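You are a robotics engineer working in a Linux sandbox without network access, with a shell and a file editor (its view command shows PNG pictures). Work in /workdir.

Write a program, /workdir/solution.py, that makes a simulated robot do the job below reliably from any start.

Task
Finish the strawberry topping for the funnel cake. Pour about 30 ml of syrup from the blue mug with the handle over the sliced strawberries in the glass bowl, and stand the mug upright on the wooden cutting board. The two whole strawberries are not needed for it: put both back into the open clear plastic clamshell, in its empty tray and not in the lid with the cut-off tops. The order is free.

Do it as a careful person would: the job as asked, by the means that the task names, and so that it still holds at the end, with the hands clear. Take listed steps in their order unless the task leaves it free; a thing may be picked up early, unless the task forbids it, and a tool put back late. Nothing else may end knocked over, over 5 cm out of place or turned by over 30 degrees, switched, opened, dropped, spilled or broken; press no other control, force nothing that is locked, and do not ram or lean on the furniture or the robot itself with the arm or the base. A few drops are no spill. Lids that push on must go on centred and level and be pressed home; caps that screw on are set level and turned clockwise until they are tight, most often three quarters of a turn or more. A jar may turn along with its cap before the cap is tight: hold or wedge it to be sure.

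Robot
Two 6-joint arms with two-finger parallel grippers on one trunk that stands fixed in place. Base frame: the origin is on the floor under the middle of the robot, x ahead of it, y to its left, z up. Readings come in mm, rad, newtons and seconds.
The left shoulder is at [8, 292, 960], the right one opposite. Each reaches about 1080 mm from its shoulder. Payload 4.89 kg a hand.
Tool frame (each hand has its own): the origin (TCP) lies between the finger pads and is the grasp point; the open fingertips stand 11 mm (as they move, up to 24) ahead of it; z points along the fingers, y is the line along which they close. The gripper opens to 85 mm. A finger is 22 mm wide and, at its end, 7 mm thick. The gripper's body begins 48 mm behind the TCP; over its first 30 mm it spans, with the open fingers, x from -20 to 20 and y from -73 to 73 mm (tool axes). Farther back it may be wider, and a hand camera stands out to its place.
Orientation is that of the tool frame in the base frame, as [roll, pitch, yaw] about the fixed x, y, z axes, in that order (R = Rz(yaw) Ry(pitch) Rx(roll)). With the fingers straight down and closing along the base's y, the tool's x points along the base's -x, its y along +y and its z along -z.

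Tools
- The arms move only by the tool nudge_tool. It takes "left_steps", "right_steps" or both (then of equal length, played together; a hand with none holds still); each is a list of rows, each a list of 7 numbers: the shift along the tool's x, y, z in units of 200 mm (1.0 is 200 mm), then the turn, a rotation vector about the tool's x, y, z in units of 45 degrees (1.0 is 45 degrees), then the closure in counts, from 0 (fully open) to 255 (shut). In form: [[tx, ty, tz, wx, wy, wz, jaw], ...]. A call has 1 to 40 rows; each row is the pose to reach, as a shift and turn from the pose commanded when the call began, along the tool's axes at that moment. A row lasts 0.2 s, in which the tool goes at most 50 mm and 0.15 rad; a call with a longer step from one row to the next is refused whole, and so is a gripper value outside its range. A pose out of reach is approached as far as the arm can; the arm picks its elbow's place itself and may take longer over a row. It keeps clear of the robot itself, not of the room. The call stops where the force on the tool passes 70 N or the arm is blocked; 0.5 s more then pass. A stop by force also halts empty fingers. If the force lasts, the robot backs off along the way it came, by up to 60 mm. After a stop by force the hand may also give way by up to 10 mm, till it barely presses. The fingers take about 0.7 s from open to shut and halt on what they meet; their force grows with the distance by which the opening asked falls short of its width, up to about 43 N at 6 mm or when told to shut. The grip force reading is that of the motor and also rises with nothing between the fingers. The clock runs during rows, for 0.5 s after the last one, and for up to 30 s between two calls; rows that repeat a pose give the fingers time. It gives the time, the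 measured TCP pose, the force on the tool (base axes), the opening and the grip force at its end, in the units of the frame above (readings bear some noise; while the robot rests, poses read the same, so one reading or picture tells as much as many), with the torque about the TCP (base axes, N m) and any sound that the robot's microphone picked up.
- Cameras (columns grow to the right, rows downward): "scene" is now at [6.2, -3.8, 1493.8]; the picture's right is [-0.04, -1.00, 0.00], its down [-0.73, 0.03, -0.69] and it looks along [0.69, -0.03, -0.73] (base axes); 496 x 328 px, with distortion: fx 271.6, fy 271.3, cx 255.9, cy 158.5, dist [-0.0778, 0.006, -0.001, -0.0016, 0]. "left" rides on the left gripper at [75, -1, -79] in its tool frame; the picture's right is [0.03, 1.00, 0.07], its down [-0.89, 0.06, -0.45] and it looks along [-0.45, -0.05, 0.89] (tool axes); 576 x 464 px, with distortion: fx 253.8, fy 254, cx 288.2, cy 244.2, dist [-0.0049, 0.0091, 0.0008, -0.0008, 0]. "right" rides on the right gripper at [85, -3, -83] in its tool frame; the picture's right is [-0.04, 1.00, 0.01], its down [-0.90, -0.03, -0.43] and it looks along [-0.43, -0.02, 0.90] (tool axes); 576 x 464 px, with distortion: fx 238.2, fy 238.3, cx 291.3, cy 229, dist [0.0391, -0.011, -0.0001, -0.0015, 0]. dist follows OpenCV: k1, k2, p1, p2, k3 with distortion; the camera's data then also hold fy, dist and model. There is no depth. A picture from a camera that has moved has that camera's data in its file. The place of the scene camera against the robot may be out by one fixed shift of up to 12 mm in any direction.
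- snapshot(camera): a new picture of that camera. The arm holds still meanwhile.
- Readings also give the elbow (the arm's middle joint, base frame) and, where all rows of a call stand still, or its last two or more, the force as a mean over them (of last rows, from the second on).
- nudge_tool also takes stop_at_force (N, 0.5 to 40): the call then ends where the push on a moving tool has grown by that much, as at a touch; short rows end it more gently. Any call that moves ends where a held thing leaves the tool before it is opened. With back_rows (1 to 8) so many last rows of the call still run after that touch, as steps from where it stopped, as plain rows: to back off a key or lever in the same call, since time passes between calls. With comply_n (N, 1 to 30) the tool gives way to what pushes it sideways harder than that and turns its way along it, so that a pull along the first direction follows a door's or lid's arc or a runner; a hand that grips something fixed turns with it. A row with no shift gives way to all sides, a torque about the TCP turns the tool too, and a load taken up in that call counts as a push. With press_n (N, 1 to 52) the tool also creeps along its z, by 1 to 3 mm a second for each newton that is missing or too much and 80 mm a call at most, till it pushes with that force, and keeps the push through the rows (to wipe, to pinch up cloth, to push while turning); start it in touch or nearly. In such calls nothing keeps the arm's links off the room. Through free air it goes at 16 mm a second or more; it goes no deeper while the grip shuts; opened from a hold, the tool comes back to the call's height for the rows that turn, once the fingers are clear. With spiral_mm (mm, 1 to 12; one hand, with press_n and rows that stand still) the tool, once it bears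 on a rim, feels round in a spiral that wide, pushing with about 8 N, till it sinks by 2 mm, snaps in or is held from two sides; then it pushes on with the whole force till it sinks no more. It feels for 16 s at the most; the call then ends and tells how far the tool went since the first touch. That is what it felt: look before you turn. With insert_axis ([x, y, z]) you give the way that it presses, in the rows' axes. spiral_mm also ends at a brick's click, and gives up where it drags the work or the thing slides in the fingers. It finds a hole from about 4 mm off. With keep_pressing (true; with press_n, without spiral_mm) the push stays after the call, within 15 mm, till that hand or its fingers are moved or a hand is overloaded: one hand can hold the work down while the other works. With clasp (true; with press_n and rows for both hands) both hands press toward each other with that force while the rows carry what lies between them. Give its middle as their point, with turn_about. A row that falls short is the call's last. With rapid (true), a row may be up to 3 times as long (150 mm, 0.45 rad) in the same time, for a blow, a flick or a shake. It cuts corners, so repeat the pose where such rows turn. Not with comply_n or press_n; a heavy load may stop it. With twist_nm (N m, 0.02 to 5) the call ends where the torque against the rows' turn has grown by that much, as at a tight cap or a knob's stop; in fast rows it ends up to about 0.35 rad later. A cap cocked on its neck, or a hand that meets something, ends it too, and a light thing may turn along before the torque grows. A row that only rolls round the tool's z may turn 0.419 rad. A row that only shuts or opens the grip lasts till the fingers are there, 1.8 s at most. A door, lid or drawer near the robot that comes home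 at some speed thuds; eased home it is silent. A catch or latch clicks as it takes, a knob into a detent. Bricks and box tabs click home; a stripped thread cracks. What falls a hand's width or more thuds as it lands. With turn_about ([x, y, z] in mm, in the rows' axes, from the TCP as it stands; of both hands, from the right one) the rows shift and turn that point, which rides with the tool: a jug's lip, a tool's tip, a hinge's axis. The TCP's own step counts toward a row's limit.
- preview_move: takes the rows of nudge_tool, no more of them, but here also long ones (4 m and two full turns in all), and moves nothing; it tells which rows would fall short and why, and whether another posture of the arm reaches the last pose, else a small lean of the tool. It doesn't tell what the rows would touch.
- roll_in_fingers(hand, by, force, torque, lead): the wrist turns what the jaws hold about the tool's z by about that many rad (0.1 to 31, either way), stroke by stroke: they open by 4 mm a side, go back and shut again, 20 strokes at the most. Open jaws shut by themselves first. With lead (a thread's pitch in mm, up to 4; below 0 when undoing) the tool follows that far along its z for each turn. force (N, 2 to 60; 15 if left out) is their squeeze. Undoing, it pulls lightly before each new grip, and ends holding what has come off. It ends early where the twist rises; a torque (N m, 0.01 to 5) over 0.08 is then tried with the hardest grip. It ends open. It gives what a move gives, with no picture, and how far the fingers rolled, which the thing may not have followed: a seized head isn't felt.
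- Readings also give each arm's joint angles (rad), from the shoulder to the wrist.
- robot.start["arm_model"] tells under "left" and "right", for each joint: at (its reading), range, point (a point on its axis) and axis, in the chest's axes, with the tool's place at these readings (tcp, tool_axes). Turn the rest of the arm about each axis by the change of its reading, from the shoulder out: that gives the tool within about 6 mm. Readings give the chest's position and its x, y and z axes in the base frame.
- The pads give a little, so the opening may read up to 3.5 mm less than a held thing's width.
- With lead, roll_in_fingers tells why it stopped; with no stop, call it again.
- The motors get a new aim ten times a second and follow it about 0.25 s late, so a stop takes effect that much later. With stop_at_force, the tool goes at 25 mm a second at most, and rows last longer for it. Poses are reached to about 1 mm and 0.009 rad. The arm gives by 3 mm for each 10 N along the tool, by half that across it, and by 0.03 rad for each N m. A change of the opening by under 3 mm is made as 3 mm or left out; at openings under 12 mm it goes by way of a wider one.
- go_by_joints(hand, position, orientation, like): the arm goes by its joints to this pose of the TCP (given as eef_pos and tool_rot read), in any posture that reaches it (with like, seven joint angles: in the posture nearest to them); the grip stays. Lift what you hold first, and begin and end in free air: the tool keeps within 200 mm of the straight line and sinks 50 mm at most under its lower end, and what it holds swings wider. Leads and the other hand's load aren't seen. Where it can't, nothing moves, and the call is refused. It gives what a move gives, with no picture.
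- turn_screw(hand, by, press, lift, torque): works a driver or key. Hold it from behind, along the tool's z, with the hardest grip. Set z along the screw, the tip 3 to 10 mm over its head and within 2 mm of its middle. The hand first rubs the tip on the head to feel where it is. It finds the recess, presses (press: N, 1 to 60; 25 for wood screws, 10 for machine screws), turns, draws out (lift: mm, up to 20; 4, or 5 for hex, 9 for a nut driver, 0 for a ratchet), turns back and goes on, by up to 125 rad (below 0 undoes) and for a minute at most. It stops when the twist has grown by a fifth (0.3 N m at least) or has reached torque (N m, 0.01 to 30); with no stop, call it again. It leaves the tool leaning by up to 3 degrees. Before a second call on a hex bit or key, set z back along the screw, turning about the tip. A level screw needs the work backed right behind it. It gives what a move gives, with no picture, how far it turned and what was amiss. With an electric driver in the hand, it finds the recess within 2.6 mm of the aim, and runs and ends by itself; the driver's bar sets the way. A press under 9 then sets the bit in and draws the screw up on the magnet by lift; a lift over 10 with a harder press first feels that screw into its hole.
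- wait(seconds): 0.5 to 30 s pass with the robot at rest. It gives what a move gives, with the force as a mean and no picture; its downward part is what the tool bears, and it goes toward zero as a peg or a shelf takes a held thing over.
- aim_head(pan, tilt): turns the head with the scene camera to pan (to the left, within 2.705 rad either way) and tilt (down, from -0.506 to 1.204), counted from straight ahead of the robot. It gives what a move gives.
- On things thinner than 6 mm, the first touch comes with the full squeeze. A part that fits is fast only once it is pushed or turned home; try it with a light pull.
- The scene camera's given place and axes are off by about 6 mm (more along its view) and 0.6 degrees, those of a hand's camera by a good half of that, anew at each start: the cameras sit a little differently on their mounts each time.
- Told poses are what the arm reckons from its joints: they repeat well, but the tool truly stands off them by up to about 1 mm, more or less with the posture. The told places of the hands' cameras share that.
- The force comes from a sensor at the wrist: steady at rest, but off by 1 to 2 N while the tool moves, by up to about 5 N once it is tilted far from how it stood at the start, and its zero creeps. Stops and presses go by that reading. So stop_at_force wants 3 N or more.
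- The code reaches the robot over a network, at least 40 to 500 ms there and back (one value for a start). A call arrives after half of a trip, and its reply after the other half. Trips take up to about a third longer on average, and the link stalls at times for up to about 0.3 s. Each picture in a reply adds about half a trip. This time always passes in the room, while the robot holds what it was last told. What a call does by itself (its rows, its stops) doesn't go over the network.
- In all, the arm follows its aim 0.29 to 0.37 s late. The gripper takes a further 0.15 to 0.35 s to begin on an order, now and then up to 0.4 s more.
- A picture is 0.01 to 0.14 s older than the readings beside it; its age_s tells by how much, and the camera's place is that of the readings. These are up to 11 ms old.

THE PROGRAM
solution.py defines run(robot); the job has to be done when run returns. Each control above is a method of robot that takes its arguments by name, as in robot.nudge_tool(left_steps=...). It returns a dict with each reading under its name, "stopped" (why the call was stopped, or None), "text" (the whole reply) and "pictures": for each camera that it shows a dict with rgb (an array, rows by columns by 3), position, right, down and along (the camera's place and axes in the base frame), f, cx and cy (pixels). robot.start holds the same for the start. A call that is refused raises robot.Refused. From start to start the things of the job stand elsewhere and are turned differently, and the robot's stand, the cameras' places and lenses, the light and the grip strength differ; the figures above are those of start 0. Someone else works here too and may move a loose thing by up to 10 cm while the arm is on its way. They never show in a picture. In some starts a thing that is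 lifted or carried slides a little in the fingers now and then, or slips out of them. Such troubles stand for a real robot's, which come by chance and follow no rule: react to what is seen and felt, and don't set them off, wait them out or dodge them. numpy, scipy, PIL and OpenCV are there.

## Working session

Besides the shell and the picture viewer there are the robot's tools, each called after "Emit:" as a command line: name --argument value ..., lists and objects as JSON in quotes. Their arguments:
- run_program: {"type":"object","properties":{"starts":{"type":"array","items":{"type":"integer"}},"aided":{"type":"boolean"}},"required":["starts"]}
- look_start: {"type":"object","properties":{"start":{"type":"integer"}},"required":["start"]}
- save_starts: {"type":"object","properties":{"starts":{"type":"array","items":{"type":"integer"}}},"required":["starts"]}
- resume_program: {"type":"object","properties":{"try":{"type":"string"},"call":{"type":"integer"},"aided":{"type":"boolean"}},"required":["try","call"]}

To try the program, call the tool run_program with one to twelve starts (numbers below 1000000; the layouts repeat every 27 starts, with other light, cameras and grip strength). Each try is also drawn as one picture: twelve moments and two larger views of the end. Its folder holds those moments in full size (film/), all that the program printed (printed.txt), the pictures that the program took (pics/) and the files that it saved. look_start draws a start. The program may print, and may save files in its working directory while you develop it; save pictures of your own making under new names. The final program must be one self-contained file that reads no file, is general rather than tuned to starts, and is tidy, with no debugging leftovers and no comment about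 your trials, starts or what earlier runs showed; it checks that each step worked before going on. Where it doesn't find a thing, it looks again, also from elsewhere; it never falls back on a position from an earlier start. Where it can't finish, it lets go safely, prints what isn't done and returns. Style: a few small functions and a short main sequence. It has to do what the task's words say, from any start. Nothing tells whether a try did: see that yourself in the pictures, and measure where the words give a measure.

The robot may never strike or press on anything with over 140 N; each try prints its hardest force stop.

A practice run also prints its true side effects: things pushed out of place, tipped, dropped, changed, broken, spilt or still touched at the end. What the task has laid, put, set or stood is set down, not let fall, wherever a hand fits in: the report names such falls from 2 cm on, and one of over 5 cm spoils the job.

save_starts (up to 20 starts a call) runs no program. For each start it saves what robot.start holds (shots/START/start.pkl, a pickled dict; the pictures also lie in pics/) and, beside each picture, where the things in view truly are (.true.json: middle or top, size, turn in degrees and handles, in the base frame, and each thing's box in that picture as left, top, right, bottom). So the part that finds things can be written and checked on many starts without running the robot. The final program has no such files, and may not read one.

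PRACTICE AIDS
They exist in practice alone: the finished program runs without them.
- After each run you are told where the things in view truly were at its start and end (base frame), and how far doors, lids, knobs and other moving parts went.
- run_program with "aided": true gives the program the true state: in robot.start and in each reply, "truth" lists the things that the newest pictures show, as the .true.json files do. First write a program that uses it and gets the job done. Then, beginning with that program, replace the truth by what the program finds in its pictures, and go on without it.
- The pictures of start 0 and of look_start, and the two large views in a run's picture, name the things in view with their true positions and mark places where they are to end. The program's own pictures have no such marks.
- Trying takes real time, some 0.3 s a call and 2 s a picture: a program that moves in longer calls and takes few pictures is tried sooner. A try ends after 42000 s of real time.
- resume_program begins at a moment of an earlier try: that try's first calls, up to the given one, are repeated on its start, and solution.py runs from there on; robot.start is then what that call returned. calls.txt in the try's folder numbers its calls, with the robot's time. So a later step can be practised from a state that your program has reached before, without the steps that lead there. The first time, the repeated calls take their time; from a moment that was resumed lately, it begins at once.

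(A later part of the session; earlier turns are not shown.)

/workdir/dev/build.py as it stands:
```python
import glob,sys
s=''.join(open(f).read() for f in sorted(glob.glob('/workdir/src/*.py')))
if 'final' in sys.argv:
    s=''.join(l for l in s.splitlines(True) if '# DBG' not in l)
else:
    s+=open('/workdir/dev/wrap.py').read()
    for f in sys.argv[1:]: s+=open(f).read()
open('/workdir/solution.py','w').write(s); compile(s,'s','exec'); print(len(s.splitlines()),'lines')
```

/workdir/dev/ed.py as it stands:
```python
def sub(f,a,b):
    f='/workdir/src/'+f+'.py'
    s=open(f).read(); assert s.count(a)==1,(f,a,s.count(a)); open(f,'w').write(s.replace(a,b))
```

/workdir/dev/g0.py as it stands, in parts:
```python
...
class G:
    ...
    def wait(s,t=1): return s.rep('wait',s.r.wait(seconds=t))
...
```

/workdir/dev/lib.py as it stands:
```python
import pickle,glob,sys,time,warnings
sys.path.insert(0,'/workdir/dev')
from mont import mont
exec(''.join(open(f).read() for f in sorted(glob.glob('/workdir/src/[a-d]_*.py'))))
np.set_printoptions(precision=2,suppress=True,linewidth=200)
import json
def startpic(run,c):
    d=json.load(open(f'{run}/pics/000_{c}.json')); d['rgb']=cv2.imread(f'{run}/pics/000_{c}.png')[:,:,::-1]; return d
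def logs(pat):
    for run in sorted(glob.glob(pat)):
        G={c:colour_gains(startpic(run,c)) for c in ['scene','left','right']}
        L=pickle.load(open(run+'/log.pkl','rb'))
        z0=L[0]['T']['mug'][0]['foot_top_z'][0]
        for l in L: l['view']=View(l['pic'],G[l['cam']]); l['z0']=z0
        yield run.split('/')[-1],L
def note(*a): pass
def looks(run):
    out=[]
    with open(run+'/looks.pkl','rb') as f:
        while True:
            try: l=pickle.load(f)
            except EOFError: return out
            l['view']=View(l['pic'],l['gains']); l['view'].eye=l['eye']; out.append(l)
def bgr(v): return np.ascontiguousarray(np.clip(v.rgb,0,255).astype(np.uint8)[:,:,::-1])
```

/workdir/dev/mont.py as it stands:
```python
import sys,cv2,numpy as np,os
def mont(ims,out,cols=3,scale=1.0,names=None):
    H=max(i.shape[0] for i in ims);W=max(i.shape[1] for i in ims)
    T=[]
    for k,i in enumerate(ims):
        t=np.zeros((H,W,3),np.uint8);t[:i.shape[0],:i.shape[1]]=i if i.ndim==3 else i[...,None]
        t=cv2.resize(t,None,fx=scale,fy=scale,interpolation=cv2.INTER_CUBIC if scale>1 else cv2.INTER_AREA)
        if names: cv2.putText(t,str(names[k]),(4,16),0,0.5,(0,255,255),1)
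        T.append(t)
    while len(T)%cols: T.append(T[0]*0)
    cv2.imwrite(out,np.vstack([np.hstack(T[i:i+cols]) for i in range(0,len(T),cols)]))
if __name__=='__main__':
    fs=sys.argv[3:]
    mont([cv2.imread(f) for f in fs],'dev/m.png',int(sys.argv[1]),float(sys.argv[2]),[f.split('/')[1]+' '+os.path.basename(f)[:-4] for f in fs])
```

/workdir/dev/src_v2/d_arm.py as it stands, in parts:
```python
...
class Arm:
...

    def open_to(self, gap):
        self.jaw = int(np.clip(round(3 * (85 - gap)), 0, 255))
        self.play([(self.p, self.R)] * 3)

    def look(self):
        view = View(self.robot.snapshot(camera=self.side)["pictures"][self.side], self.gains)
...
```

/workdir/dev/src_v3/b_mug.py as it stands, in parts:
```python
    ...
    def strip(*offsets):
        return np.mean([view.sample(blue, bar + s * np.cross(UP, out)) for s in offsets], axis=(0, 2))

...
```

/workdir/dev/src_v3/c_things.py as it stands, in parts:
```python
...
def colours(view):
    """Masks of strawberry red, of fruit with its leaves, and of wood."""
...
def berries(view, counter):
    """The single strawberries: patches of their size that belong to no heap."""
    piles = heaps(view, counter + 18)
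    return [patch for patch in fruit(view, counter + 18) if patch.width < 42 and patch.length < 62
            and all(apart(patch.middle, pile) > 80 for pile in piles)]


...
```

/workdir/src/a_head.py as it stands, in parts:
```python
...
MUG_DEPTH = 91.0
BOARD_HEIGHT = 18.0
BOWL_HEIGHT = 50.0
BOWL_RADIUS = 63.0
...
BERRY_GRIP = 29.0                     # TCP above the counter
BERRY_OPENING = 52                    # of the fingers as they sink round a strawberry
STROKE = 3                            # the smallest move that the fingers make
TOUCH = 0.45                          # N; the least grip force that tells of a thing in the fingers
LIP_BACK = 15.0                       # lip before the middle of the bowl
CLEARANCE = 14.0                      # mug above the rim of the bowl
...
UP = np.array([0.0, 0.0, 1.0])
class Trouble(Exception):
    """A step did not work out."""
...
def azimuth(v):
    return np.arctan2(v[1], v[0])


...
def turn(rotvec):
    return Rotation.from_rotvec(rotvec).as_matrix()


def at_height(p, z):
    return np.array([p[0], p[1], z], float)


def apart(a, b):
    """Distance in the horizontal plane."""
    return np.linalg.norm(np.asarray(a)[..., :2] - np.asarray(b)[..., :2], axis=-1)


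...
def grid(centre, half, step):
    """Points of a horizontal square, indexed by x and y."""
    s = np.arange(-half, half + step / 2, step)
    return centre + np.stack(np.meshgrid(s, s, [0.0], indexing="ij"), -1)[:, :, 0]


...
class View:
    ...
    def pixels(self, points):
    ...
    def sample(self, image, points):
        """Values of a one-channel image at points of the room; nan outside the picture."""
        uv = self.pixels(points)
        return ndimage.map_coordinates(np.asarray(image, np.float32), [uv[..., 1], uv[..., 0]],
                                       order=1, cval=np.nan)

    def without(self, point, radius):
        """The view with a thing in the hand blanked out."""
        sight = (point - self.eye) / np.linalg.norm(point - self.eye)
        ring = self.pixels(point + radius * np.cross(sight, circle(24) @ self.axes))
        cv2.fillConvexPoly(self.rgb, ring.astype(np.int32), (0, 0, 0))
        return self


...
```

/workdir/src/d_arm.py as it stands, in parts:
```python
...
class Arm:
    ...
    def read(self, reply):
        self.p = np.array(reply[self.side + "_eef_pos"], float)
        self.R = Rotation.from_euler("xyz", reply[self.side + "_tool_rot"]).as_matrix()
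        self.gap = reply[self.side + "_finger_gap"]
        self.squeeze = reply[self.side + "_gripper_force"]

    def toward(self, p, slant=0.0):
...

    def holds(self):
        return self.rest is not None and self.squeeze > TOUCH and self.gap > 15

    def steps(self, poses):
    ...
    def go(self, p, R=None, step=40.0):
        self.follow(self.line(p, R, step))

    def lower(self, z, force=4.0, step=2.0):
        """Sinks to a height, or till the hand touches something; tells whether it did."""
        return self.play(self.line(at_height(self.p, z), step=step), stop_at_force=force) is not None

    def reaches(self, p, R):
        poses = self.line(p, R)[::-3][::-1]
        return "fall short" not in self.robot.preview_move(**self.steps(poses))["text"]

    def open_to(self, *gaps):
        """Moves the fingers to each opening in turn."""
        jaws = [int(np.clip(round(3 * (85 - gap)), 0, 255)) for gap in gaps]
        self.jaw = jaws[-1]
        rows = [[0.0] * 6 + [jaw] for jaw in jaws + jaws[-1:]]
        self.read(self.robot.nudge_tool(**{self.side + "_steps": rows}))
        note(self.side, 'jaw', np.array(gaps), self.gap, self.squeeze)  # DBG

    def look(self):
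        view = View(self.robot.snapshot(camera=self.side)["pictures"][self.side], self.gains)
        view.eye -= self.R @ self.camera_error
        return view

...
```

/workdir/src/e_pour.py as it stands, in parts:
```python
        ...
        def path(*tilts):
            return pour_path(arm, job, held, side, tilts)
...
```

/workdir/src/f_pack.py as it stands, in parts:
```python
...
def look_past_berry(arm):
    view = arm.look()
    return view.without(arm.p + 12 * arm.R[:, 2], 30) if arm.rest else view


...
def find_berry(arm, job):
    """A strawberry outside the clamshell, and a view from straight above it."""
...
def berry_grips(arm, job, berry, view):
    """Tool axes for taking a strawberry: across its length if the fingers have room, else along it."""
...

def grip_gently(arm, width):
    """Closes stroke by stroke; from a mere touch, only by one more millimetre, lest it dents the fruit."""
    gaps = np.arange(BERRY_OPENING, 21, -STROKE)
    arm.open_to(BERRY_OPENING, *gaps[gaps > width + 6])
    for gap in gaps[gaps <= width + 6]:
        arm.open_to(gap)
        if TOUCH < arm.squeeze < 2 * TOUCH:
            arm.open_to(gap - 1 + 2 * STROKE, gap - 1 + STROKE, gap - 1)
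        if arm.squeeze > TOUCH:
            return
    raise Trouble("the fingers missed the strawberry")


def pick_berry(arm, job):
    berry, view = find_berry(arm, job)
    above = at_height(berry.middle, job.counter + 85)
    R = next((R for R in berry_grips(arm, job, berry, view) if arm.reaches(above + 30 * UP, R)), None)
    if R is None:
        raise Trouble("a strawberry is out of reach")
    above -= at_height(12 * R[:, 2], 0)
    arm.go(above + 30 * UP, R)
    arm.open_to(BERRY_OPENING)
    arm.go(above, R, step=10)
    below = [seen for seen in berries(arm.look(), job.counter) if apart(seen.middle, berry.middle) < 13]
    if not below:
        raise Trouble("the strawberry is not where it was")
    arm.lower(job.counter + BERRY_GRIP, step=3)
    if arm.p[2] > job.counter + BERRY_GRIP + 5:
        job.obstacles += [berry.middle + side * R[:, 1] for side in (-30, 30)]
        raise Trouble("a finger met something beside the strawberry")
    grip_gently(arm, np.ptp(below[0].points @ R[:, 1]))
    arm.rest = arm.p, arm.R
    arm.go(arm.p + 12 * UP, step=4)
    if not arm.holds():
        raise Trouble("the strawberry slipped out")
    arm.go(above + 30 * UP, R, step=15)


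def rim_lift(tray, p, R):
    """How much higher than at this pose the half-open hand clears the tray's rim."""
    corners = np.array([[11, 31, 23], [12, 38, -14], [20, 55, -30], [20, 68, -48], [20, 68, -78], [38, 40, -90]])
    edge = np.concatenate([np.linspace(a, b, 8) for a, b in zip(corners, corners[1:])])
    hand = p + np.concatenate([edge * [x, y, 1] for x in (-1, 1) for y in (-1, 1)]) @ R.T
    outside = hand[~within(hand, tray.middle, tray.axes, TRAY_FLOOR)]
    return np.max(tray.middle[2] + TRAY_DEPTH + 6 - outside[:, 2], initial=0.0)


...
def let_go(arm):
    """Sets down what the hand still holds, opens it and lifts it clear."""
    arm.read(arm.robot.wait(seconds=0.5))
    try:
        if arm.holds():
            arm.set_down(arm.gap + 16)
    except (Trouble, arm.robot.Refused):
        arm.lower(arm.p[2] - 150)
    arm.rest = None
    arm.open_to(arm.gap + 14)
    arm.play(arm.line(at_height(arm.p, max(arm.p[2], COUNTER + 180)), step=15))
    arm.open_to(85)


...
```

View /workdir/dev/m.png

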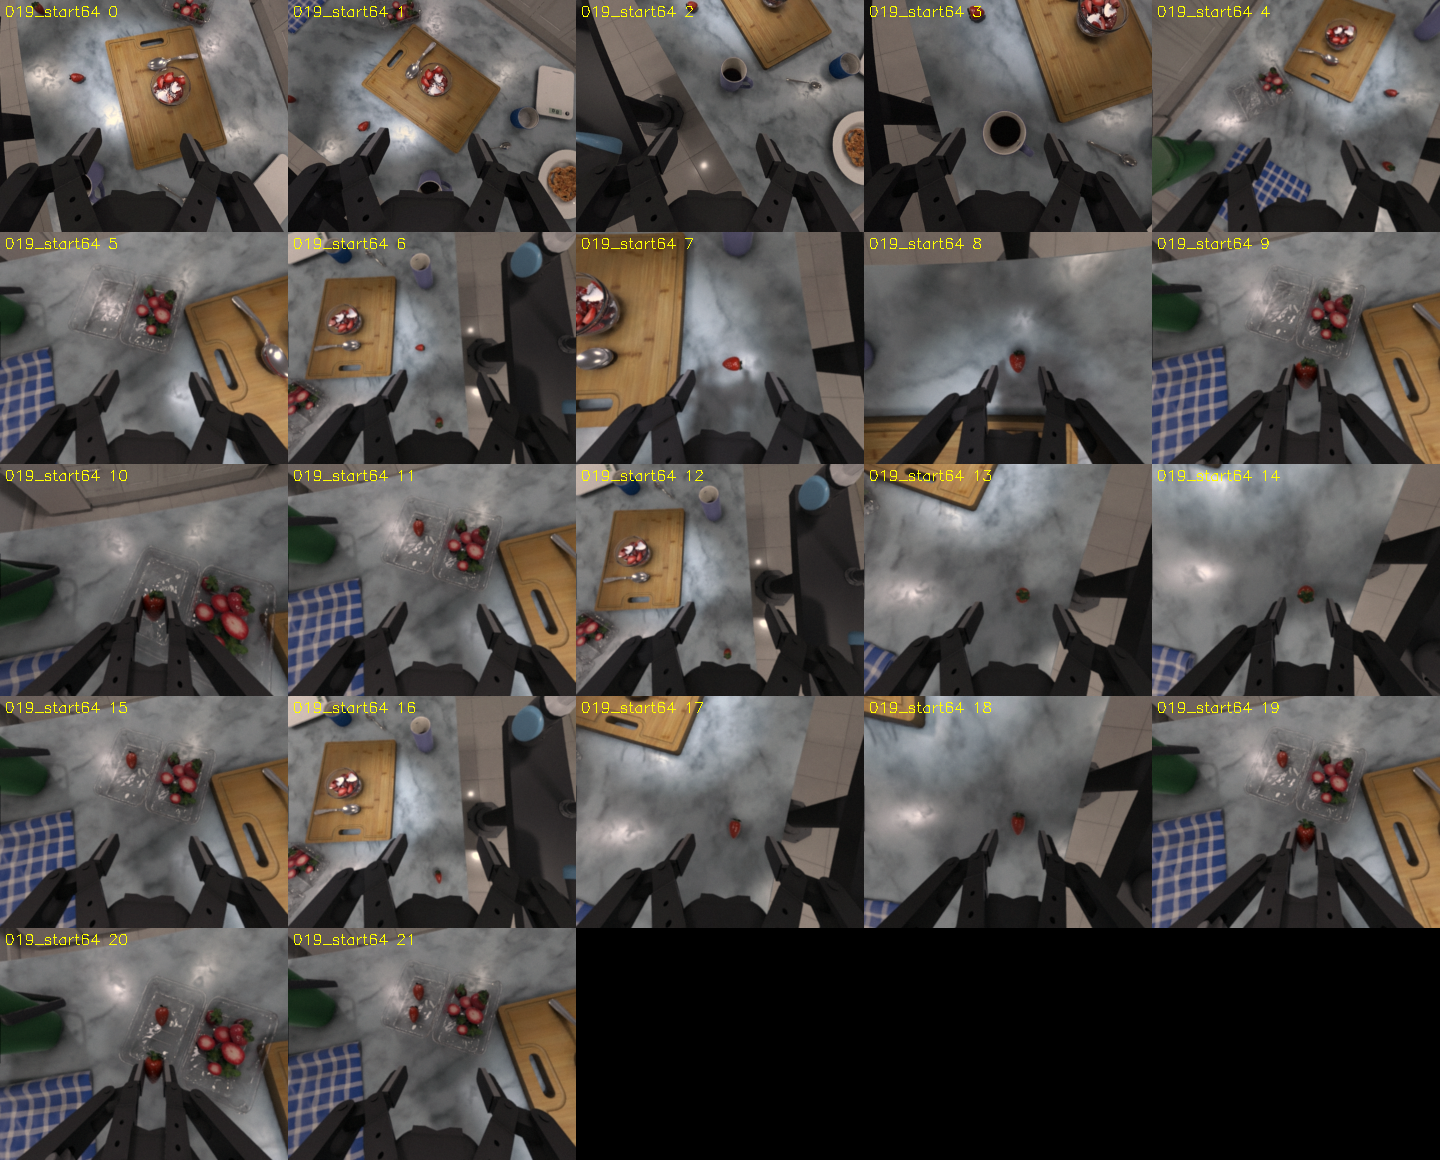

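```bash
cd /workdir && cp -r src dev/src_v4 && python3 - <<'E'
import sys; sys.path.insert(0,'dev')
from ed import sub
sub('a_head','''BOARD_HEIGHT = 18.0
''','''BERRY_SIZE = (26.7, 29.7, 37.0)       # thickness, width and length
BOARD_HEIGHT = 18.0
''')
sub('a_head','''STROKE = 3                            # the smallest move that the fingers make
TOUCH = 0.45                          # N; the least grip force that tells of a thing in the fingers
''','''PINCH = 2 / 3                         # opening under its width; from 1 mm on the jaws would dent it
STROKE = 3.5                          # a move of the fingers that is long enough to be made as asked
TOUCH = 0.22                          # N; the least mean grip force that tells of a thing in the fingers
''')
sub('d_arm','''        self.squeeze = reply[self.side + "_gripper_force"]
''','''        self.squeeze = reply[self.side + "_gripper_force"]  # DBG
''')
sub('d_arm','''    def holds(self):
        return self.rest is not None and self.squeeze > TOUCH and self.gap > 15
''','''    def pinches(self):
        forces = [self.robot.wait(seconds=0.5)[self.side + "_gripper_force"] for _ in range(5)]
        note('pinches', np.array(forces))  # DBG
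        return np.mean(forces) > TOUCH
''')
sub('d_arm','''    def open_to(self, *gaps):
        """Moves the fingers to each opening in turn."""
        jaws = [int(np.clip(round(3 * (85 - gap)), 0, 255)) for gap in gaps]
        self.jaw = jaws[-1]
        rows = [[0.0] * 6 + [jaw] for jaw in jaws + jaws[-1:]]
        self.read(self.robot.nudge_tool(**{self.side + "_steps": rows}))
        note(self.side, 'jaw', np.array(gaps), self.gap, self.squeeze)  # DBG
''','''    def open_to(self, gap):
        self.jaw = int(np.clip(round(3 * (85 - gap)), 0, 255))
        self.read(self.robot.nudge_tool(**{self.side + "_steps": [[0.0] * 6 + [self.jaw]] * 2}))
        note(self.side, 'jaw', np.array([gap]), self.gap, self.squeeze)  # DBG
''')
s=open('src/f_pack.py').read()
a=s.index('def grip_gently'); b=s.index('def rim_lift')
s=s[:a]+'''def pinch(arm, berry):
    """Closes on a strawberry, a little farther with each stroke, till the pads just press it."""
    upright = berry.length < np.mean(BERRY_SIZE[1:])
    askew = berry.along - azimuth(arm.R[:, 1])
    sides = BERRY_SIZE[:2] if upright else np.add(BERRY_SIZE[1:], 2 * PINCH)
    width = np.hypot(sides[0] * np.sin(askew), sides[1] * np.cos(askew))
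    note('pinch', upright, width, np.degrees(askew) % 180)  # DBG
    for gap in np.arange(width - PINCH, BERRY_SIZE[0] - 3, -PINCH):
        arm.open_to(gap)
        if arm.pinches():
            return
        arm.open_to(gap + STROKE)
    raise Trouble("the fingers missed the strawberry")


def pick_berry(arm, job):
    berry, view = find_berry(arm, job)
    above = at_height(berry.middle, job.counter + 85)
    R = next((R for R in berry_grips(arm, job, berry, view) if arm.reaches(above + 30 * UP, R)), None)
    if R is None:
        raise Trouble("a strawberry is out of reach")
    above -= at_height(12 * R[:, 2], 0)
    arm.go(above + 30 * UP, R)
    arm.open_to(BERRY_OPENING)
    arm.go(above, R, step=10)
    if not any(apart(seen.middle, berry.middle) < 13 for seen in berries(arm.look(), job.counter)):
        raise Trouble("the strawberry is not where it was")
    arm.lower(job.counter + BERRY_GRIP, step=3)
    if arm.p[2] > job.counter + BERRY_GRIP + 5:
        job.obstacles += [berry.middle + side * R[:, 1] for side in (-30, 30)]
        raise Trouble("a finger met something beside the strawberry")
    pinch(arm, berry)
    arm.rest = arm.p, arm.R
    arm.go(arm.p + 12 * UP, step=4)
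    arm.go(above + 30 * UP, R, step=15)
    look_past_berry(arm)


'''+s[b:]
open('src/f_pack.py','w').write(s)
sub('f_pack','''    view = arm.look()
    return view.without(arm.p + 12 * arm.R[:, 2], 30) if arm.rest else view
''','''    """The hand's view; a strawberry that it should hold is checked for and blanked out."""
    view = arm.look()
    if not arm.rest:
        return view
    berry = arm.p + 12 * arm.R[:, 2]
    note('in hand', view.sample(colours(view)[1], grid(berry, 8, 2.0)).mean())  # DBG
    if view.sample(colours(view)[1], grid(berry, 8, 2.0)).mean() < 0.2:
        arm.rest = None
        raise Trouble("the strawberry slipped out")
    return view.without(berry, 30)
''')
sub('f_pack','''    if not arm.holds():
        raise Trouble("the strawberry slipped out")
    tops''','''    tops''')
sub('f_pack','''        if arm.holds():
''','''        if arm.rest and arm.gap > 15:
''')
E
cat > dev/t33.py <<'E'
from lib import *
H=[];N=[]
for r in sorted(glob.glob('runs/01[59]*')):
    for i,l in enumerate(looks(r)):
        if l['cam']!='left': continue
        v=l['view']; b=l['p']+12*l['R'][:,2]
        s=v.sample(colours(v)[1],grid(b,8,2.0)).mean()
        (H if l['held'] else N).append((round(s,2),r[5:],i))
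print(sorted(H)[:15],len(H)); print(sorted(N)[-15:],len(N))
E
python3 dev/t33.py; grep -n "open_to(" src/*.py
```

```text
[(np.float32(0.08), '015_start123', 9), (np.float32(0.08), '015_start123', 10), (np.float32(0.61), '019_start123', 15), (np.float32(0.69), '015_start111', 15), (np.float32(0.69), '015_start111', 16), (np.float32(0.7), '015_start123', 15), (np.float32(0.75), '019_start124', 15), (np.float32(0.81), '019_start123', 10), (np.float32(0.82), '019_start116', 15), (np.float32(0.82), '019_start124', 16), (np.float32(0.82), '019_start137', 10), (np.float32(0.82), '019_start137', 11), (np.float32(0.83), '015_start122', 19), (np.float32(0.84), '019_start123', 16), (np.float32(0.85), '019_start137', 17)] 86
[(np.float32(0.46), '015_start124', 15), (np.float32(0.46), '019_start66', 7), (np.float32(0.47), '015_start116', 21), (np.float32(0.47), '019_start66', 13), (np.float32(0.48), '015_start122', 17), (np.float32(0.51), '015_start116', 47), (np.float32(0.52), '019_start114', 15), (np.float32(0.52), '019_start124', 7), (np.float32(0.53), '015_start116', 39), (np.float32(0.54), '015_start116', 17), (np.float32(0.54), '019_start124', 13), (np.float32(0.54), '019_start124', 14), (np.float32(0.55), '015_start124', 7), (np.float32(0.56), '015_start114', 15), (np.float32(0.56), '015_start122', 11)] 400
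src/d_arm.py:75:    def open_to(self, gap):
src/d_arm.py:106:        self.open_to(opening)
src/e_pour.py:128:    arm.open_to(0)
src/f_pack.py:99:        arm.open_to(gap)
src/f_pack.py:102:        arm.open_to(gap + STROKE)
src/f_pack.py:114:    arm.open_to(BERRY_OPENING)
src/f_pack.py:175:    arm.open_to(arm.gap + 16)
src/f_pack.py:179:    arm.open_to(85)
src/f_pack.py:208:    arm.open_to(arm.gap + 14)
src/f_pack.py:210:    arm.open_to(85)
```

```bash
cd /workdir && cat > dev/t34.py <<'E'
from lib import *
ims=[];names=[]
for r,i in [('015_start123',9),('015_start123',10),('019_start123',15),('015_start111',15),('015_start123',15),('019_start124',15),('019_start64',9),('019_start64',19)]:
    l=looks('runs/'+r)[i]; v=l['view']; b=l['p']+12*l['R'][:,2]
    im=bgr(v); u=v.pixels(b).astype(int); m=colours(v)
    im=np.clip(im*1.8,0,255).astype(np.uint8)
    im2=im.copy(); im2[m[1]]=(0,255,255); im2[m[0]]=(0,0,255)
    for q in v.pixels(grid(b,8,4.0)).reshape(-1,2): im2[int(q[1]),int(q[0])]=(255,0,0)
    for I in (im,im2):
        ims.append(cv2.resize(I[u[1]-60:u[1]+60,u[0]-60:u[0]+60],(300,300),interpolation=0)); names.append(r+' %d'%i)
mont(ims,'dev/m.png',4,1,names)
E
python3 dev/t34.py
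```

```text
(no output)
```

View /workdir/dev/m.png

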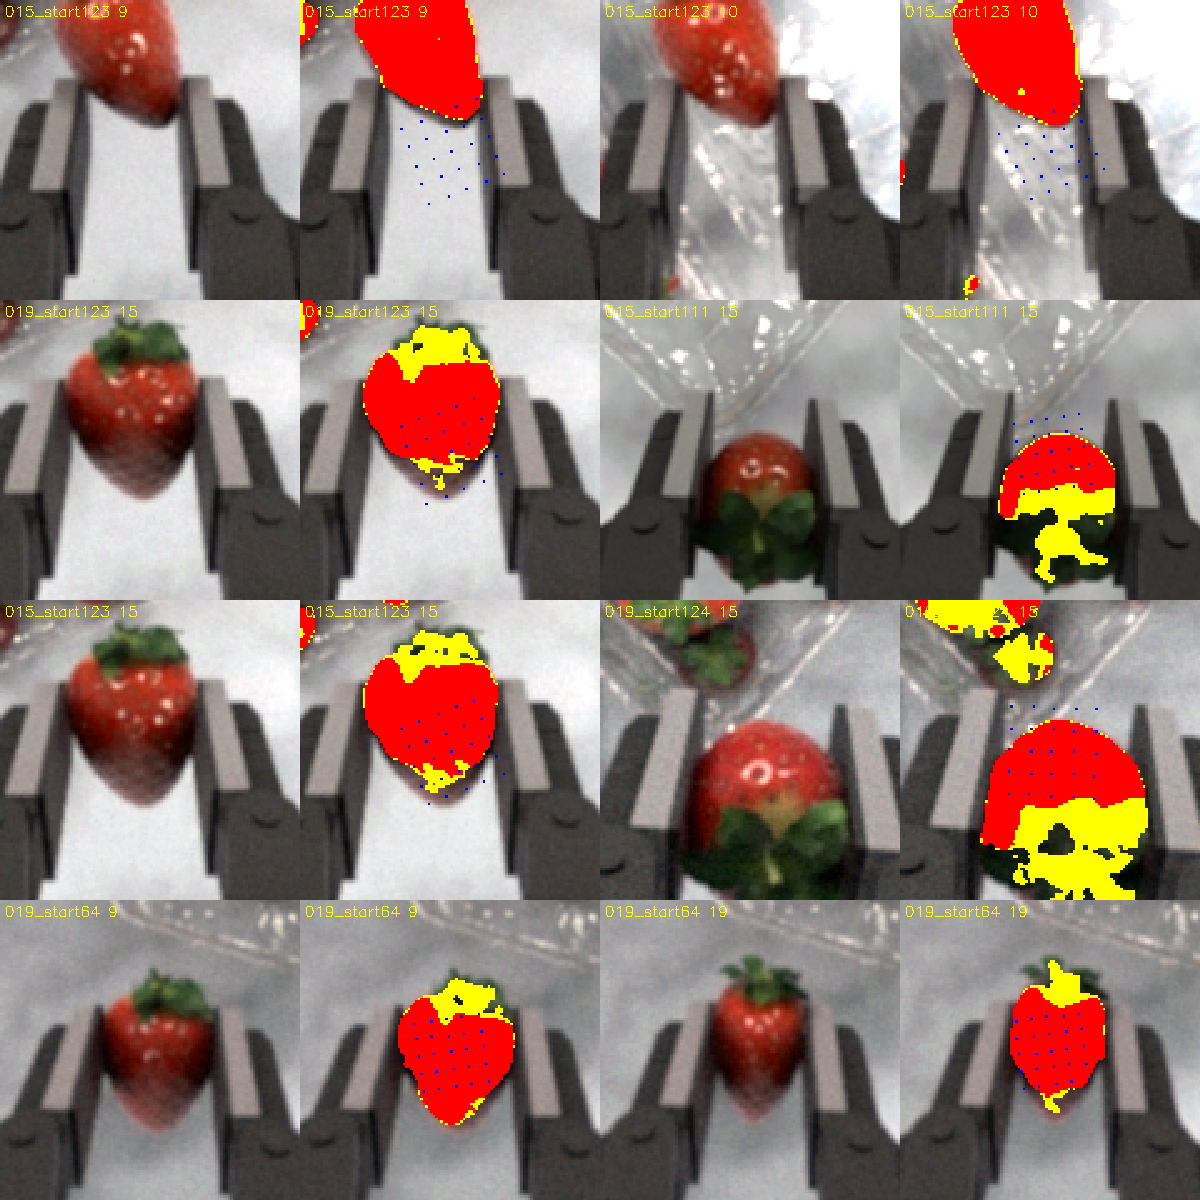

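```bash
cd /workdir && python3 - <<'E'
import sys; sys.path.insert(0,'dev')
from ed import sub
sub('f_pack','''    note('in hand', view.sample(colours(view)[1], grid(berry, 8, 2.0)).mean())  # DBG
    if view.sample(colours(view)[1], grid(berry, 8, 2.0)).mean() < 0.2:
''','''    between_pads = view.sample(colours(view)[1], berry + np.outer(np.arange(-15, 16), arm.R[:, 0]))
    note('in hand', between_pads.mean())  # DBG
    if between_pads.mean() < 0.3 and not arm.pinches():
''')
E
cat > dev/berries_only.py <<'E'

def serve_syrup(arm, job):
    """(skipped)"""
def feel_counter(arm, spot):
    return min(t['centre'][2] for t in arm.robot.start['truth'] if t['name'] == 'strawberry') - 12.5
E
cat > dev/t16.py <<'E'
import glob,re,sys
for r in sorted(glob.glob(sys.argv[1])):
    o=[]
    for l in open(r+'/notes.txt'):
        w=l.split('@')[0].replace('[',' ').replace(']',' ').split()
        if w[0]=='berry': o.append('\n   '+' '.join(w[1:3]+w[4:6])+' |')
        if w[0]=='pinch': o+=['U' if w[1]=='True' else 'L',w[3][:-3]]
        if w[0]=='TROUBLE': o.append(l.strip()[8:40])
        if w[:2]==['left','jaw']: last=w[2]+':'+w[3]
        if w[0]=='pinches': o.append(last+'/%.2f'%(sum(map(float,w[1:]))/5))
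        if w[:2]==['in','hand']: o.append('h'+w[2])
        if l.startswith('left at') and o:
            g,f=map(float,l.split(']')[2].split()[:2])
            if g<33.5: o.append(f'{f}'+('L' if 'left the' in l else ''))
        if w[0]=='END': o.append(l.strip())
    print(r,*o)
E
python3 - <<'E'
import pickle,glob,json
for r in sorted(glob.glob('/workdir/runs/023*')):
    pass
E
python3 dev/build.py dev/berries_only.py; grep -h counter runs/019_start{64,66,82}/notes.txt; python3 - <<'E'
import json,glob
for f in sorted(glob.glob('/workdir/shots/*/pics/*scene.true.json'))[:3]:
    d=json.load(open(f)); d=d if isinstance(d,list) else d.get('things',d)
    print(f,[(t['name'],t.get('centre'),t.get('foot_top_z')) for t in d if t['name'] in('strawberry','mug')])
E
```

```text
1028 lines
counter 908.7 spot [ 828.3 -137.4  918. ] @20s/1min
counter 901.2 spot [ 777.2 -288.6  918. ] @24s/1min
counter 891.6 spot [ 774.4 -191.3  918. ] @24s/1min
/workdir/shots/0/pics/000_scene.true.json [('mug', [547.0, -404.0, 950.0], [902.0, 997.0]), ('strawberry', [598.0, 18.0, 915.0], [898.0, 931.0]), ('strawberry', [588.0, 357.0, 923.0], [902.0, 944.0])]
/workdir/shots/1/pics/000_scene.true.json [('mug', [634.0, -481.0, 939.0], [892.0, 987.0]), ('strawberry', [569.0, 32.0, 904.0], [888.0, 921.0]), ('strawberry', [407.0, 223.0, 913.0], [892.0, 933.0])]
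/workdir/shots/10/pics/000_scene.true.json [('mug', [626.0, -268.0, 956.0], [909.0, 1004.0]), ('strawberry', [611.0, 67.0, 921.0], [905.0, 938.0]), ('strawberry', [514.0, 328.0, 929.0], [909.0, 950.0])]
```

Emit:
run_program --starts '[162,163,164,165,167,169,171,172,173,174,176,178]' --aided true

```text
start 162: the program ran to its end; ended at 195 s after 189 calls; force stops 0; side effects: none; picture: runs/024_start162/film.png
truly, at the start (base frame, mm): mug middle [547.0, -404.0, 950.0], turned -129.0 degrees; glass bowl middle [888.0, -92.0, 946.0], turned -89.0 degrees; cutting board top [802.0, -123.0, 920.0], turned -89.0 degrees; strawberry middle [598.0, 18.0, 915.0], turned -89.0 degrees; strawberry clamshell middle [1086.0, 354.0, 921.0], turned 104.0 degrees; strawberry middle [588.0, 357.0, 923.0], turned 79.0 degrees; strawberry slice middle [855.0, -132.0, 966.0], turned -120.0 degrees
truly, at the end (base frame, mm): mug middle [547.0, -404.0, 950.0], turned -129.0 degrees; glass bowl middle [888.0, -92.0, 946.0], turned -89.0 degrees; cutting board top [802.0, -123.0, 920.0], turned -89.0 degrees; strawberry middle [1117.0, 345.0, 917.0], turned 84.0 degrees; strawberry clamshell middle [1086.0, 354.0, 921.0], turned 104.0 degrees; strawberry middle [1026.0, 354.0, 917.0], turned 115.0 degrees
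truly, parts that move: clamshell lid turns from 0 (shut) to 180 (open) degrees: 178.7 at the start, 178.7 to 179 on the way, 179 at the end; left island cupboard door turns from 0 (shut) to 108 (open) degrees: 0 at the start, 0 to 0 on the way, 0 at the end; scraps tub lid turns from 0 (shut) to 108 (open) degrees: -0 at the start, -0 to -0 on the way, -0 at the end; top cutlery unit drawer slides from 0 (shut) to 475 (open) mm: 0 at the start, 0 to 0 on the way, 0 at the end; second cutlery unit drawer slides from 0 (shut) to 475 (open) mm: 0 at the start, 0 to 0 on the way, 0 at the end
Both strawberries lie in the tray.

start 163: the program ran to its end; ended at 340 s after 331 calls; force stops 0; side effects: none; picture: runs/024_start163/film.png
truly, at the start (base frame, mm): mug middle [634.0, -481.0, 939.0], turned -90.0 degrees; glass bowl middle [863.0, -68.0, 935.0], turned -87.0 degrees; cutting board top [778.0, -102.0, 910.0], turned -87.0 degrees; strawberry middle [569.0, 32.0, 904.0], turned -87.0 degrees; strawberry clamshell middle [688.0, 274.0, 910.0], turned 116.0 degrees; strawberry middle [407.0, 223.0, 913.0], turned -158.0 degrees
truly, at the end (base frame, mm): mug middle [634.0, -481.0, 939.0], turned -90.0 degrees; glass bowl middle [863.0, -68.0, 935.0], turned -87.0 degrees; cutting board top [778.0, -102.0, 910.0], turned -87.0 degrees; strawberry middle [711.0, 289.0, 906.0], turned 83.0 degrees; strawberry clamshell middle [688.0, 274.0, 910.0], turned 116.0 degrees; strawberry middle [696.0, 256.0, 909.0], turned -111.0 degrees; strawberry top middle [562.0, 383.0, 904.0], turned 99.0 degrees; strawberry top middle [586.0, 390.0, 913.0], turned 81.0 degrees
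truly, parts that move: kitchen scale tare button slides from 0 (shut) to 2 (open) mm: -0 at the start, -0 to -0 on the way, -0 at the end; clamshell lid turns from 0 (shut) to 180 (open) degrees: 180 at the start, 180 to 180 on the way, 180 at the end; top utensil unit drawer slides from 0 (shut) to 475 (open) mm: 0 at the start, 0 to 0 on the way, 0 at the end
Trouble: no upright mug with syrup is in sight
Trouble: no upright mug with syrup is in sight
Trouble: no upright mug with syrup is in sight
Trouble: no upright mug with syrup is in sight
Both strawberries lie in the tray.

start 164: the program ran to its end; ended at 254 s after 190 calls; force stops 0; side effects: none; picture: runs/024_start164/film.png
truly, at the start (base frame, mm): mug middle [414.0, -450.0, 944.0], turned 93.0 degrees; glass bowl middle [796.0, -201.0, 940.0], turned -97.0 degrees; cutting board top [706.0, -221.0, 914.0], turned -97.0 degrees; strawberry middle [522.0, -54.0, 909.0], turned -97.0 degrees; strawberry clamshell middle [1033.0, 179.0, 915.0], turned 19.0 degrees; strawberry middle [525.0, 52.0, 917.0], turned 3.0 degrees; strawberry slice middle [757.0, -237.0, 960.0], turned -128.0 degrees; strawberry slice middle [755.0, -194.0, 954.0], turned -7.0 degrees; strawberry slice middle [780.0, -234.0, 955.0], turned 4.0 degrees; strawberry slice middle [768.0, -179.0, 952.0], turned 150.0 degrees; strawberry slice middle [779.0, -200.0, 950.0], turned -8.0 degrees; strawberry slice middle [793.0, -197.0, 956.0], turned -89.0 degrees
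truly, at the end (base frame, mm): mug middle [414.0, -450.0, 944.0], turned 93.0 degrees; glass bowl middle [796.0, -201.0, 940.0], turned -97.0 degrees; cutting board top [706.0, -221.0, 914.0], turned -97.0 degrees; strawberry middle [1069.0, 141.0, 911.0], turned 74.0 degrees; strawberry clamshell middle [1033.0, 179.0, 915.0], turned 19.0 degrees; strawberry middle [1021.0, 174.0, 911.0], turned -103.0 degrees
truly, parts that move: top utensil unit drawer slides from 0 (shut) to 475 (open) mm: 0 at the start, 0 to 0 on the way, 0 at the end; top cutlery unit drawer slides from 0 (shut) to 475 (open) mm: 0 at the start, 0 to 0 on the way, 0 at the end; scraps tub lid turns from 0 (shut) to 108 (open) degrees: -0 at the start, -0 to -0 on the way, -0 at the end; clamshell lid turns from 0 (shut) to 180 (open) degrees: 180 at the start, 180 to 180 on the way, 180 at the end
Both strawberries lie in the tray.

start 165: the program ran to its end; ended at 180 s after 193 calls; force stops 0; side effects: none; picture: runs/024_start165/film.png
truly, at the start (base frame, mm): mug middle [446.0, -458.0, 950.0], turned -139.0 degrees; glass bowl middle [772.0, -117.0, 946.0], turned -95.0 degrees; cutting board top [683.0, -138.0, 920.0], turned -95.0 degrees; strawberry middle [494.0, 22.0, 915.0], turned -95.0 degrees; strawberry clamshell middle [1097.0, 326.0, 921.0], turned -50.0 degrees; strawberry middle [574.0, 364.0, 923.0], turned 0.0 degrees
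truly, at the end (base frame, mm): mug middle [446.0, -458.0, 950.0], turned -139.0 degrees; glass bowl middle [772.0, -117.0, 946.0], turned -95.0 degrees; cutting board top [683.0, -138.0, 920.0], turned -95.0 degrees; strawberry middle [1124.0, 326.0, 922.0], turned 72.0 degrees; strawberry clamshell middle [1097.0, 326.0, 921.0], turned -50.0 degrees; strawberry middle [1055.0, 303.0, 917.0], turned 94.0 degrees; teaspoon middle [592.0, -481.0, 909.0], turned 22.0 degrees
truly, parts that move: top utensil unit drawer slides from 0 (shut) to 475 (open) mm: 0 at the start, 0 to 0 on the way, 0 at the end; scraps tub lid turns from 0 (shut) to 108 (open) degrees: -0 at the start, -0 to -0 on the way, -0 at the end; clamshell lid turns from 0 (shut) to 180 (open) degrees: 180 at the start, 180 to 180 on the way, 180 at the end; left island cupboard door turns from 0 (shut) to 108 (open) degrees: 0 at the start, 0 to 0 on the way, 0 at the end; top cutlery unit drawer slides from 0 (shut) to 475 (open) mm: 0 at the start, 0 to 0 on the way, 0 at the end; second cutlery unit drawer slides from 0 (shut) to 475 (open) mm: 0 at the start, 0 to 0 on the way, 0 at the end
Both strawberries lie in the tray.

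start 167: the program ran to its end; ended at 173 s after 191 calls; force stops 0; side effects: none; picture: runs/024_start167/film.png
truly, at the start (base frame, mm): mug middle [448.0, -424.0, 956.0], turned 157.0 degrees; glass bowl middle [817.0, -209.0, 952.0], turned -97.0 degrees; cutting board top [727.0, -228.0, 926.0], turned -97.0 degrees; strawberry middle [544.0, -61.0, 921.0], turned -97.0 degrees; strawberry clamshell middle [759.0, 226.0, 928.0], turned 116.0 degrees; strawberry middle [520.0, 148.0, 929.0], turned 56.0 degrees; strawberry top middle [660.0, 284.0, 919.0], turned 96.0 degrees; strawberry top middle [634.0, 337.0, 918.0], turned 95.0 degrees; strawberry top middle [659.0, 343.0, 930.0], turned 79.0 degrees; strawberry top middle [679.0, 318.0, 919.0], turned 99.0 degrees; strawberry slice middle [778.0, -245.0, 972.0], turned -128.0 degrees; strawberry top middle [716.0, 308.0, 920.0], turned 107.0 degrees; strawberry slice middle [777.0, -202.0, 966.0], turned -7.0 degrees; clamshell lid middle [704.0, 341.0, 923.0], turned to 180.0 degrees (shut 0.0, open 180.0); strawberry slice middle [802.0, -241.0, 967.0], turned 4.0 degrees; strawberry top middle [695.0, 355.0, 920.0], turned 84.0 degrees
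truly, at the end (base frame, mm): mug middle [448.0, -424.0, 956.0], turned 157.0 degrees; glass bowl middle [817.0, -209.0, 952.0], turned -97.0 degrees; cutting board top [727.0, -228.0, 926.0], turned -97.0 degrees; strawberry middle [723.0, 220.0, 923.0], turned 70.0 degrees; strawberry clamshell middle [759.0, 226.0, 927.0], turned 115.0 degrees; strawberry middle [803.0, 231.0, 925.0], turned -177.0 degrees; teaspoon middle [674.0, -552.0, 915.0], turned -27.0 degrees
truly, parts that move: clamshell lid turns from 0 (shut) to 180 (open) degrees: 180 at the start, 178.8 to 180 on the way, 179.4 at the end
Both strawberries lie in the tray.

start 169: the program ran to its end; ended at 228 s after 180 calls; force stops 0; side effects: none; picture: runs/024_start169/film.png
truly, at the start (base frame, mm): mug middle [559.0, -354.0, 940.0], turned -88.0 degrees; glass bowl middle [868.0, -82.0, 936.0], turned -89.0 degrees; cutting board top [782.0, -114.0, 911.0], turned -89.0 degrees; strawberry middle [577.0, 26.0, 905.0], turned -89.0 degrees; strawberry clamshell middle [683.0, 317.0, 911.0], turned 91.0 degrees; strawberry middle [715.0, 204.0, 914.0], turned -155.0 degrees
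truly, at the end (base frame, mm): mug middle [559.0, -354.0, 940.0], turned -88.0 degrees; glass bowl middle [868.0, -82.0, 936.0], turned -89.0 degrees; cutting board top [782.0, -114.0, 911.0], turned -89.0 degrees; strawberry middle [705.0, 302.0, 911.0], turned 90.0 degrees; strawberry clamshell middle [683.0, 318.0, 911.0], turned 91.0 degrees; strawberry middle [664.0, 305.0, 907.0], turned 12.0 degrees; strawberry top middle [614.0, 471.0, 903.0], turned 70.0 degrees; strawberry top middle [639.0, 466.0, 915.0], turned 55.0 degrees
truly, parts that move: clamshell lid turns from 0 (shut) to 180 (open) degrees: 178.9 at the start, 178.9 to 179 on the way, 179 at the end
Both strawberries lie in the tray.

start 171: the program ran to its end; ended at 229 s after 183 calls; force stops 0; side effects: none; picture: runs/024_start171/film.png
truly, at the start (base frame, mm): mug middle [473.0, -553.0, 952.0], turned -149.0 degrees; glass bowl middle [809.0, -204.0, 948.0], turned -92.0 degrees; cutting board top [722.0, -231.0, 922.0], turned -92.0 degrees; strawberry middle [525.0, -81.0, 917.0], turned -92.0 degrees; strawberry clamshell middle [988.0, 135.0, 923.0], turned 122.0 degrees; strawberry middle [691.0, 84.0, 925.0], turned 73.0 degrees; strawberry slice middle [774.0, -243.0, 968.0], turned -123.0 degrees; strawberry slice middle [769.0, -200.0, 962.0], turned -2.0 degrees; strawberry slice middle [797.0, -238.0, 963.0], turned 9.0 degrees; strawberry slice middle [780.0, -185.0, 960.0], turned 155.0 degrees; strawberry slice middle [793.0, -204.0, 958.0], turned -3.0 degrees
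truly, at the end (base frame, mm): mug middle [473.0, -553.0, 952.0], turned -149.0 degrees; glass bowl middle [809.0, -204.0, 948.0], turned -92.0 degrees; cutting board top [722.0, -231.0, 922.0], turned -92.0 degrees; strawberry middle [1037.0, 151.0, 919.0], turned 70.0 degrees; strawberry clamshell middle [988.0, 135.0, 923.0], turned 122.0 degrees; strawberry middle [971.0, 136.0, 919.0], turned 75.0 degrees
truly, parts that move: top utensil unit drawer slides from 0 (shut) to 475 (open) mm: 0 at the start, 0 to 0 on the way, 0 at the end; clamshell lid turns from 0 (shut) to 180 (open) degrees: 180 at the start, 180 to 180 on the way, 180 at the end; top cutlery unit drawer slides from 0 (shut) to 475 (open) mm: 0 at the start, 0 to 0 on the way, 0 at the end; left island cupboard door turns from 0 (shut) to 108 (open) degrees: 0 at the start, 0 to 0 on the way, 0 at the end
Both strawberries lie in the tray.

start 172: the program ran to its end; ended at 171 s after 189 calls; force stops 0; side effects: none; picture: runs/024_start172/film.png
truly, at the start (base frame, mm): mug middle [626.0, -268.0, 956.0], turned -54.0 degrees; glass bowl middle [909.0, -23.0, 952.0], turned -85.0 degrees; cutting board top [824.0, -60.0, 927.0], turned -85.0 degrees; strawberry middle [611.0, 67.0, 921.0], turned -85.0 degrees; strawberry clamshell middle [1095.0, 403.0, 927.0], turned -116.0 degrees; strawberry middle [514.0, 328.0, 929.0], turned 106.0 degrees
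truly, at the end (base frame, mm): mug middle [626.0, -268.0, 956.0], turned -54.0 degrees; glass bowl middle [909.0, -23.0, 952.0], turned -85.0 degrees; cutting board top [824.0, -60.0, 927.0], turned -85.0 degrees; strawberry middle [1112.0, 380.0, 927.0], turned 98.0 degrees; strawberry clamshell middle [1095.0, 403.0, 927.0], turned -116.0 degrees; strawberry middle [1032.0, 407.0, 924.0], turned 144.0 degrees
truly, parts that move: clamshell lid turns from 0 (shut) to 180 (open) degrees: 180 at the start, 180 to 180 on the way, 180 at the end; scraps tub handle turns from -138 (shut) to 138 (open) degrees: -138 at the start, -138 to -138 on the way, -138 at the end; top cutlery unit drawer slides from 0 (shut) to 475 (open) mm: 0 at the start, 0 to 0 on the way, 0 at the end; second cutlery unit drawer slides from 0 (shut) to 475 (open) mm: 0 at the start, 0 to 0 on the way, 0 at the end
Both strawberries lie in the tray.

start 173: the program ran to its end; ended at 182 s after 177 calls; force stops 0; side effects: none; picture: runs/024_start173/film.png
truly, at the start (base frame, mm): mug middle [565.0, -312.0, 940.0], turned 159.0 degrees; glass bowl middle [853.0, -122.0, 936.0], turned -89.0 degrees; cutting board top [766.0, -152.0, 910.0], turned -89.0 degrees; strawberry middle [563.0, -10.0, 905.0], turned -89.0 degrees; strawberry clamshell middle [751.0, 335.0, 911.0], turned -68.0 degrees; strawberry middle [505.0, 20.0, 913.0], turned -25.0 degrees; strawberry slice middle [818.0, -162.0, 956.0], turned -121.0 degrees; strawberry slice middle [811.0, -120.0, 950.0], turned 1.0 degrees; strawberry slice middle [822.0, -143.0, 949.0], turned 69.0 degrees; strawberry top middle [763.0, 202.0, 900.0], turned -77.0 degrees; strawberry slice middle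 [822.0, -103.0, 948.0], turned 158.0 degrees; strawberry slice middle [842.0, -156.0, 951.0], turned 11.0 degrees; strawberry slice middle [836.0, -123.0, 946.0], turned -1.0 degrees; strawberry slice middle [849.0, -118.0, 952.0], turned -82.0 degrees; strawberry top middle [789.0, 250.0, 903.0], turned -77.0 degrees; strawberry top middle [786.0, 218.0, 899.0], turned -21.0 degrees
truly, at the end (base frame, mm): mug middle [565.0, -312.0, 940.0], turned 159.0 degrees; glass bowl middle [853.0, -122.0, 936.0], turned -89.0 degrees; cutting board top [766.0, -152.0, 910.0], turned -89.0 degrees; strawberry middle [740.0, 329.0, 907.0], turned 83.0 degrees; strawberry clamshell middle [751.0, 335.0, 911.0], turned -68.0 degrees; strawberry middle [804.0, 342.0, 909.0], turned 153.0 degrees
truly, parts that move: clamshell lid turns from 0 (shut) to 180 (open) degrees: 180 at the start, 180 to 180 on the way, 180 at the end; top cutlery unit drawer slides from 0 (shut) to 475 (open) mm: 0 at the start, 0 to 0 on the way, 0 at the end
Both strawberries lie in the tray.

start 174: the program ran to its end; ended at 155 s after 187 calls; force stops 0; side effects: none; picture: runs/024_start174/film.png
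truly, at the start (base frame, mm): mug middle [504.0, -223.0, 949.0], turned -9.0 degrees; glass bowl middle [875.0, -170.0, 944.0], turned -93.0 degrees; cutting board top [786.0, -195.0, 919.0], turned -93.0 degrees; strawberry middle [592.0, -41.0, 914.0], turned -93.0 degrees; strawberry clamshell middle [1064.0, 170.0, 920.0], turned -42.0 degrees; strawberry middle [440.0, -30.0, 922.0], turned -94.0 degrees; strawberry slice middle [838.0, -209.0, 965.0], turned -124.0 degrees; strawberry slice middle [834.0, -165.0, 959.0], turned -3.0 degrees; strawberry slice middle [845.0, -150.0, 957.0], turned 154.0 degrees; strawberry slice middle [862.0, -203.0, 960.0], turned 8.0 degrees; strawberry slice middle [859.0, -170.0, 955.0], turned -4.0 degrees; strawberry slice middle [872.0, -166.0, 961.0], turned -85.0 degrees; strawberry slice middle [860.0, -136.0, 951.0], turned -50.0 degrees
truly, at the end (base frame, mm): mug middle [504.0, -223.0, 949.0], turned -9.0 degrees; glass bowl middle [875.0, -170.0, 944.0], turned -93.0 degrees; cutting board top [786.0, -195.0, 919.0], turned -93.0 degrees; strawberry middle [1051.0, 126.0, 917.0], turned 74.0 degrees; strawberry clamshell middle [1064.0, 170.0, 920.0], turned -42.0 degrees; strawberry middle [1051.0, 197.0, 917.0], turned -12.0 degrees
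truly, parts that move: top cutlery unit drawer slides from 0 (shut) to 475 (open) mm: 0 at the start, 0 to 0 on the way, 0 at the end; scraps tub lid turns from 0 (shut) to 108 (open) degrees: -0 at the start, -0 to -0 on the way, -0 at the end; clamshell lid turns from 0 (shut) to 180 (open) degrees: 180 at the start, 180 to 180 on the way, 180 at the end; left island cupboard door turns from 0 (shut) to 108 (open) degrees: 0 at the start, 0 to 0 on the way, 0 at the end
Both strawberries lie in the tray.

start 176: the program ran to its end; ended at 172 s after 181 calls; force stops 0; side effects: none; picture: runs/024_start176/film.png
truly, at the start (base frame, mm): mug middle [427.0, -270.0, 950.0], turned 134.0 degrees; glass bowl middle [757.0, -97.0, 946.0], turned -87.0 degrees; cutting board top [672.0, -131.0, 921.0], turned -87.0 degrees; strawberry middle [463.0, 2.0, 915.0], turned -87.0 degrees; strawberry clamshell middle [1011.0, 304.0, 921.0], turned -24.0 degrees; strawberry middle [494.0, 205.0, 924.0], turned 134.0 degrees
truly, at the end (base frame, mm): mug middle [427.0, -270.0, 950.0], turned 134.0 degrees; glass bowl middle [757.0, -97.0, 946.0], turned -87.0 degrees; cutting board top [672.0, -131.0, 921.0], turned -87.0 degrees; strawberry middle [1023.0, 300.0, 917.0], turned 79.0 degrees; strawberry clamshell middle [1011.0, 304.0, 921.0], turned -24.0 degrees; strawberry middle [995.0, 356.0, 920.0], turned -178.0 degrees; teaspoon middle [642.0, -552.0, 910.0], turned -24.0 degrees
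truly, parts that move: scraps tub lid turns from 0 (shut) to 108 (open) degrees: -0 at the start, -0 to -0 on the way, -0 at the end; clamshell lid turns from 0 (shut) to 180 (open) degrees: 180 at the start, 180 to 180 on the way, 180 at the end; second cutlery unit drawer slides from 0 (shut) to 475 (open) mm: 0 at the start, 0 to 0 on the way, 0 at the end; scraps tub handle turns from -138 (shut) to 138 (open) degrees: -138 at the start, -138 to -138 on the way, -138 at the end
Both strawberries lie in the tray.

start 178: the program ran to its end; ended at 185 s after 191 calls; force stops 0; side effects: none; picture: runs/024_start178/film.png
truly, at the start (base frame, mm): mug middle [637.0, -161.0, 945.0], turned -55.0 degrees; glass bowl middle [898.0, -70.0, 940.0], turned -84.0 degrees; cutting board top [815.0, -108.0, 915.0], turned -84.0 degrees; strawberry middle [599.0, 15.0, 910.0], turned -84.0 degrees; strawberry clamshell middle [979.0, 404.0, 916.0], turned 139.0 degrees; strawberry middle [791.0, 231.0, 918.0], turned -3.0 degrees
truly, at the end (base frame, mm): mug middle [637.0, -161.0, 945.0], turned -55.0 degrees; glass bowl middle [898.0, -70.0, 940.0], turned -84.0 degrees; cutting board top [815.0, -108.0, 915.0], turned -84.0 degrees; strawberry middle [996.0, 426.0, 913.0], turned 88.0 degrees; strawberry clamshell middle [979.0, 404.0, 917.0], turned 139.0 degrees; strawberry middle [962.0, 389.0, 913.0], turned 157.0 degrees
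truly, parts that move: kitchen scale tare button slides from 0 (shut) to 2 (open) mm: -0 at the start, -0 to -0 on the way, -0 at the end; clamshell lid turns from 0 (shut) to 180 (open) degrees: 179.2 at the start, 179 to 179.3 on the way, 179.3 at the end; scraps tub lid turns from 0 (shut) to 108 (open) degrees: -0 at the start, -0 to -0 on the way, -0 at the end; top cutlery unit drawer slides from 0 (shut) to 475 (open) mm: 0 at the start, 0 to 0 on the way, 0 at the end
Both strawberries lie in the tray.
```

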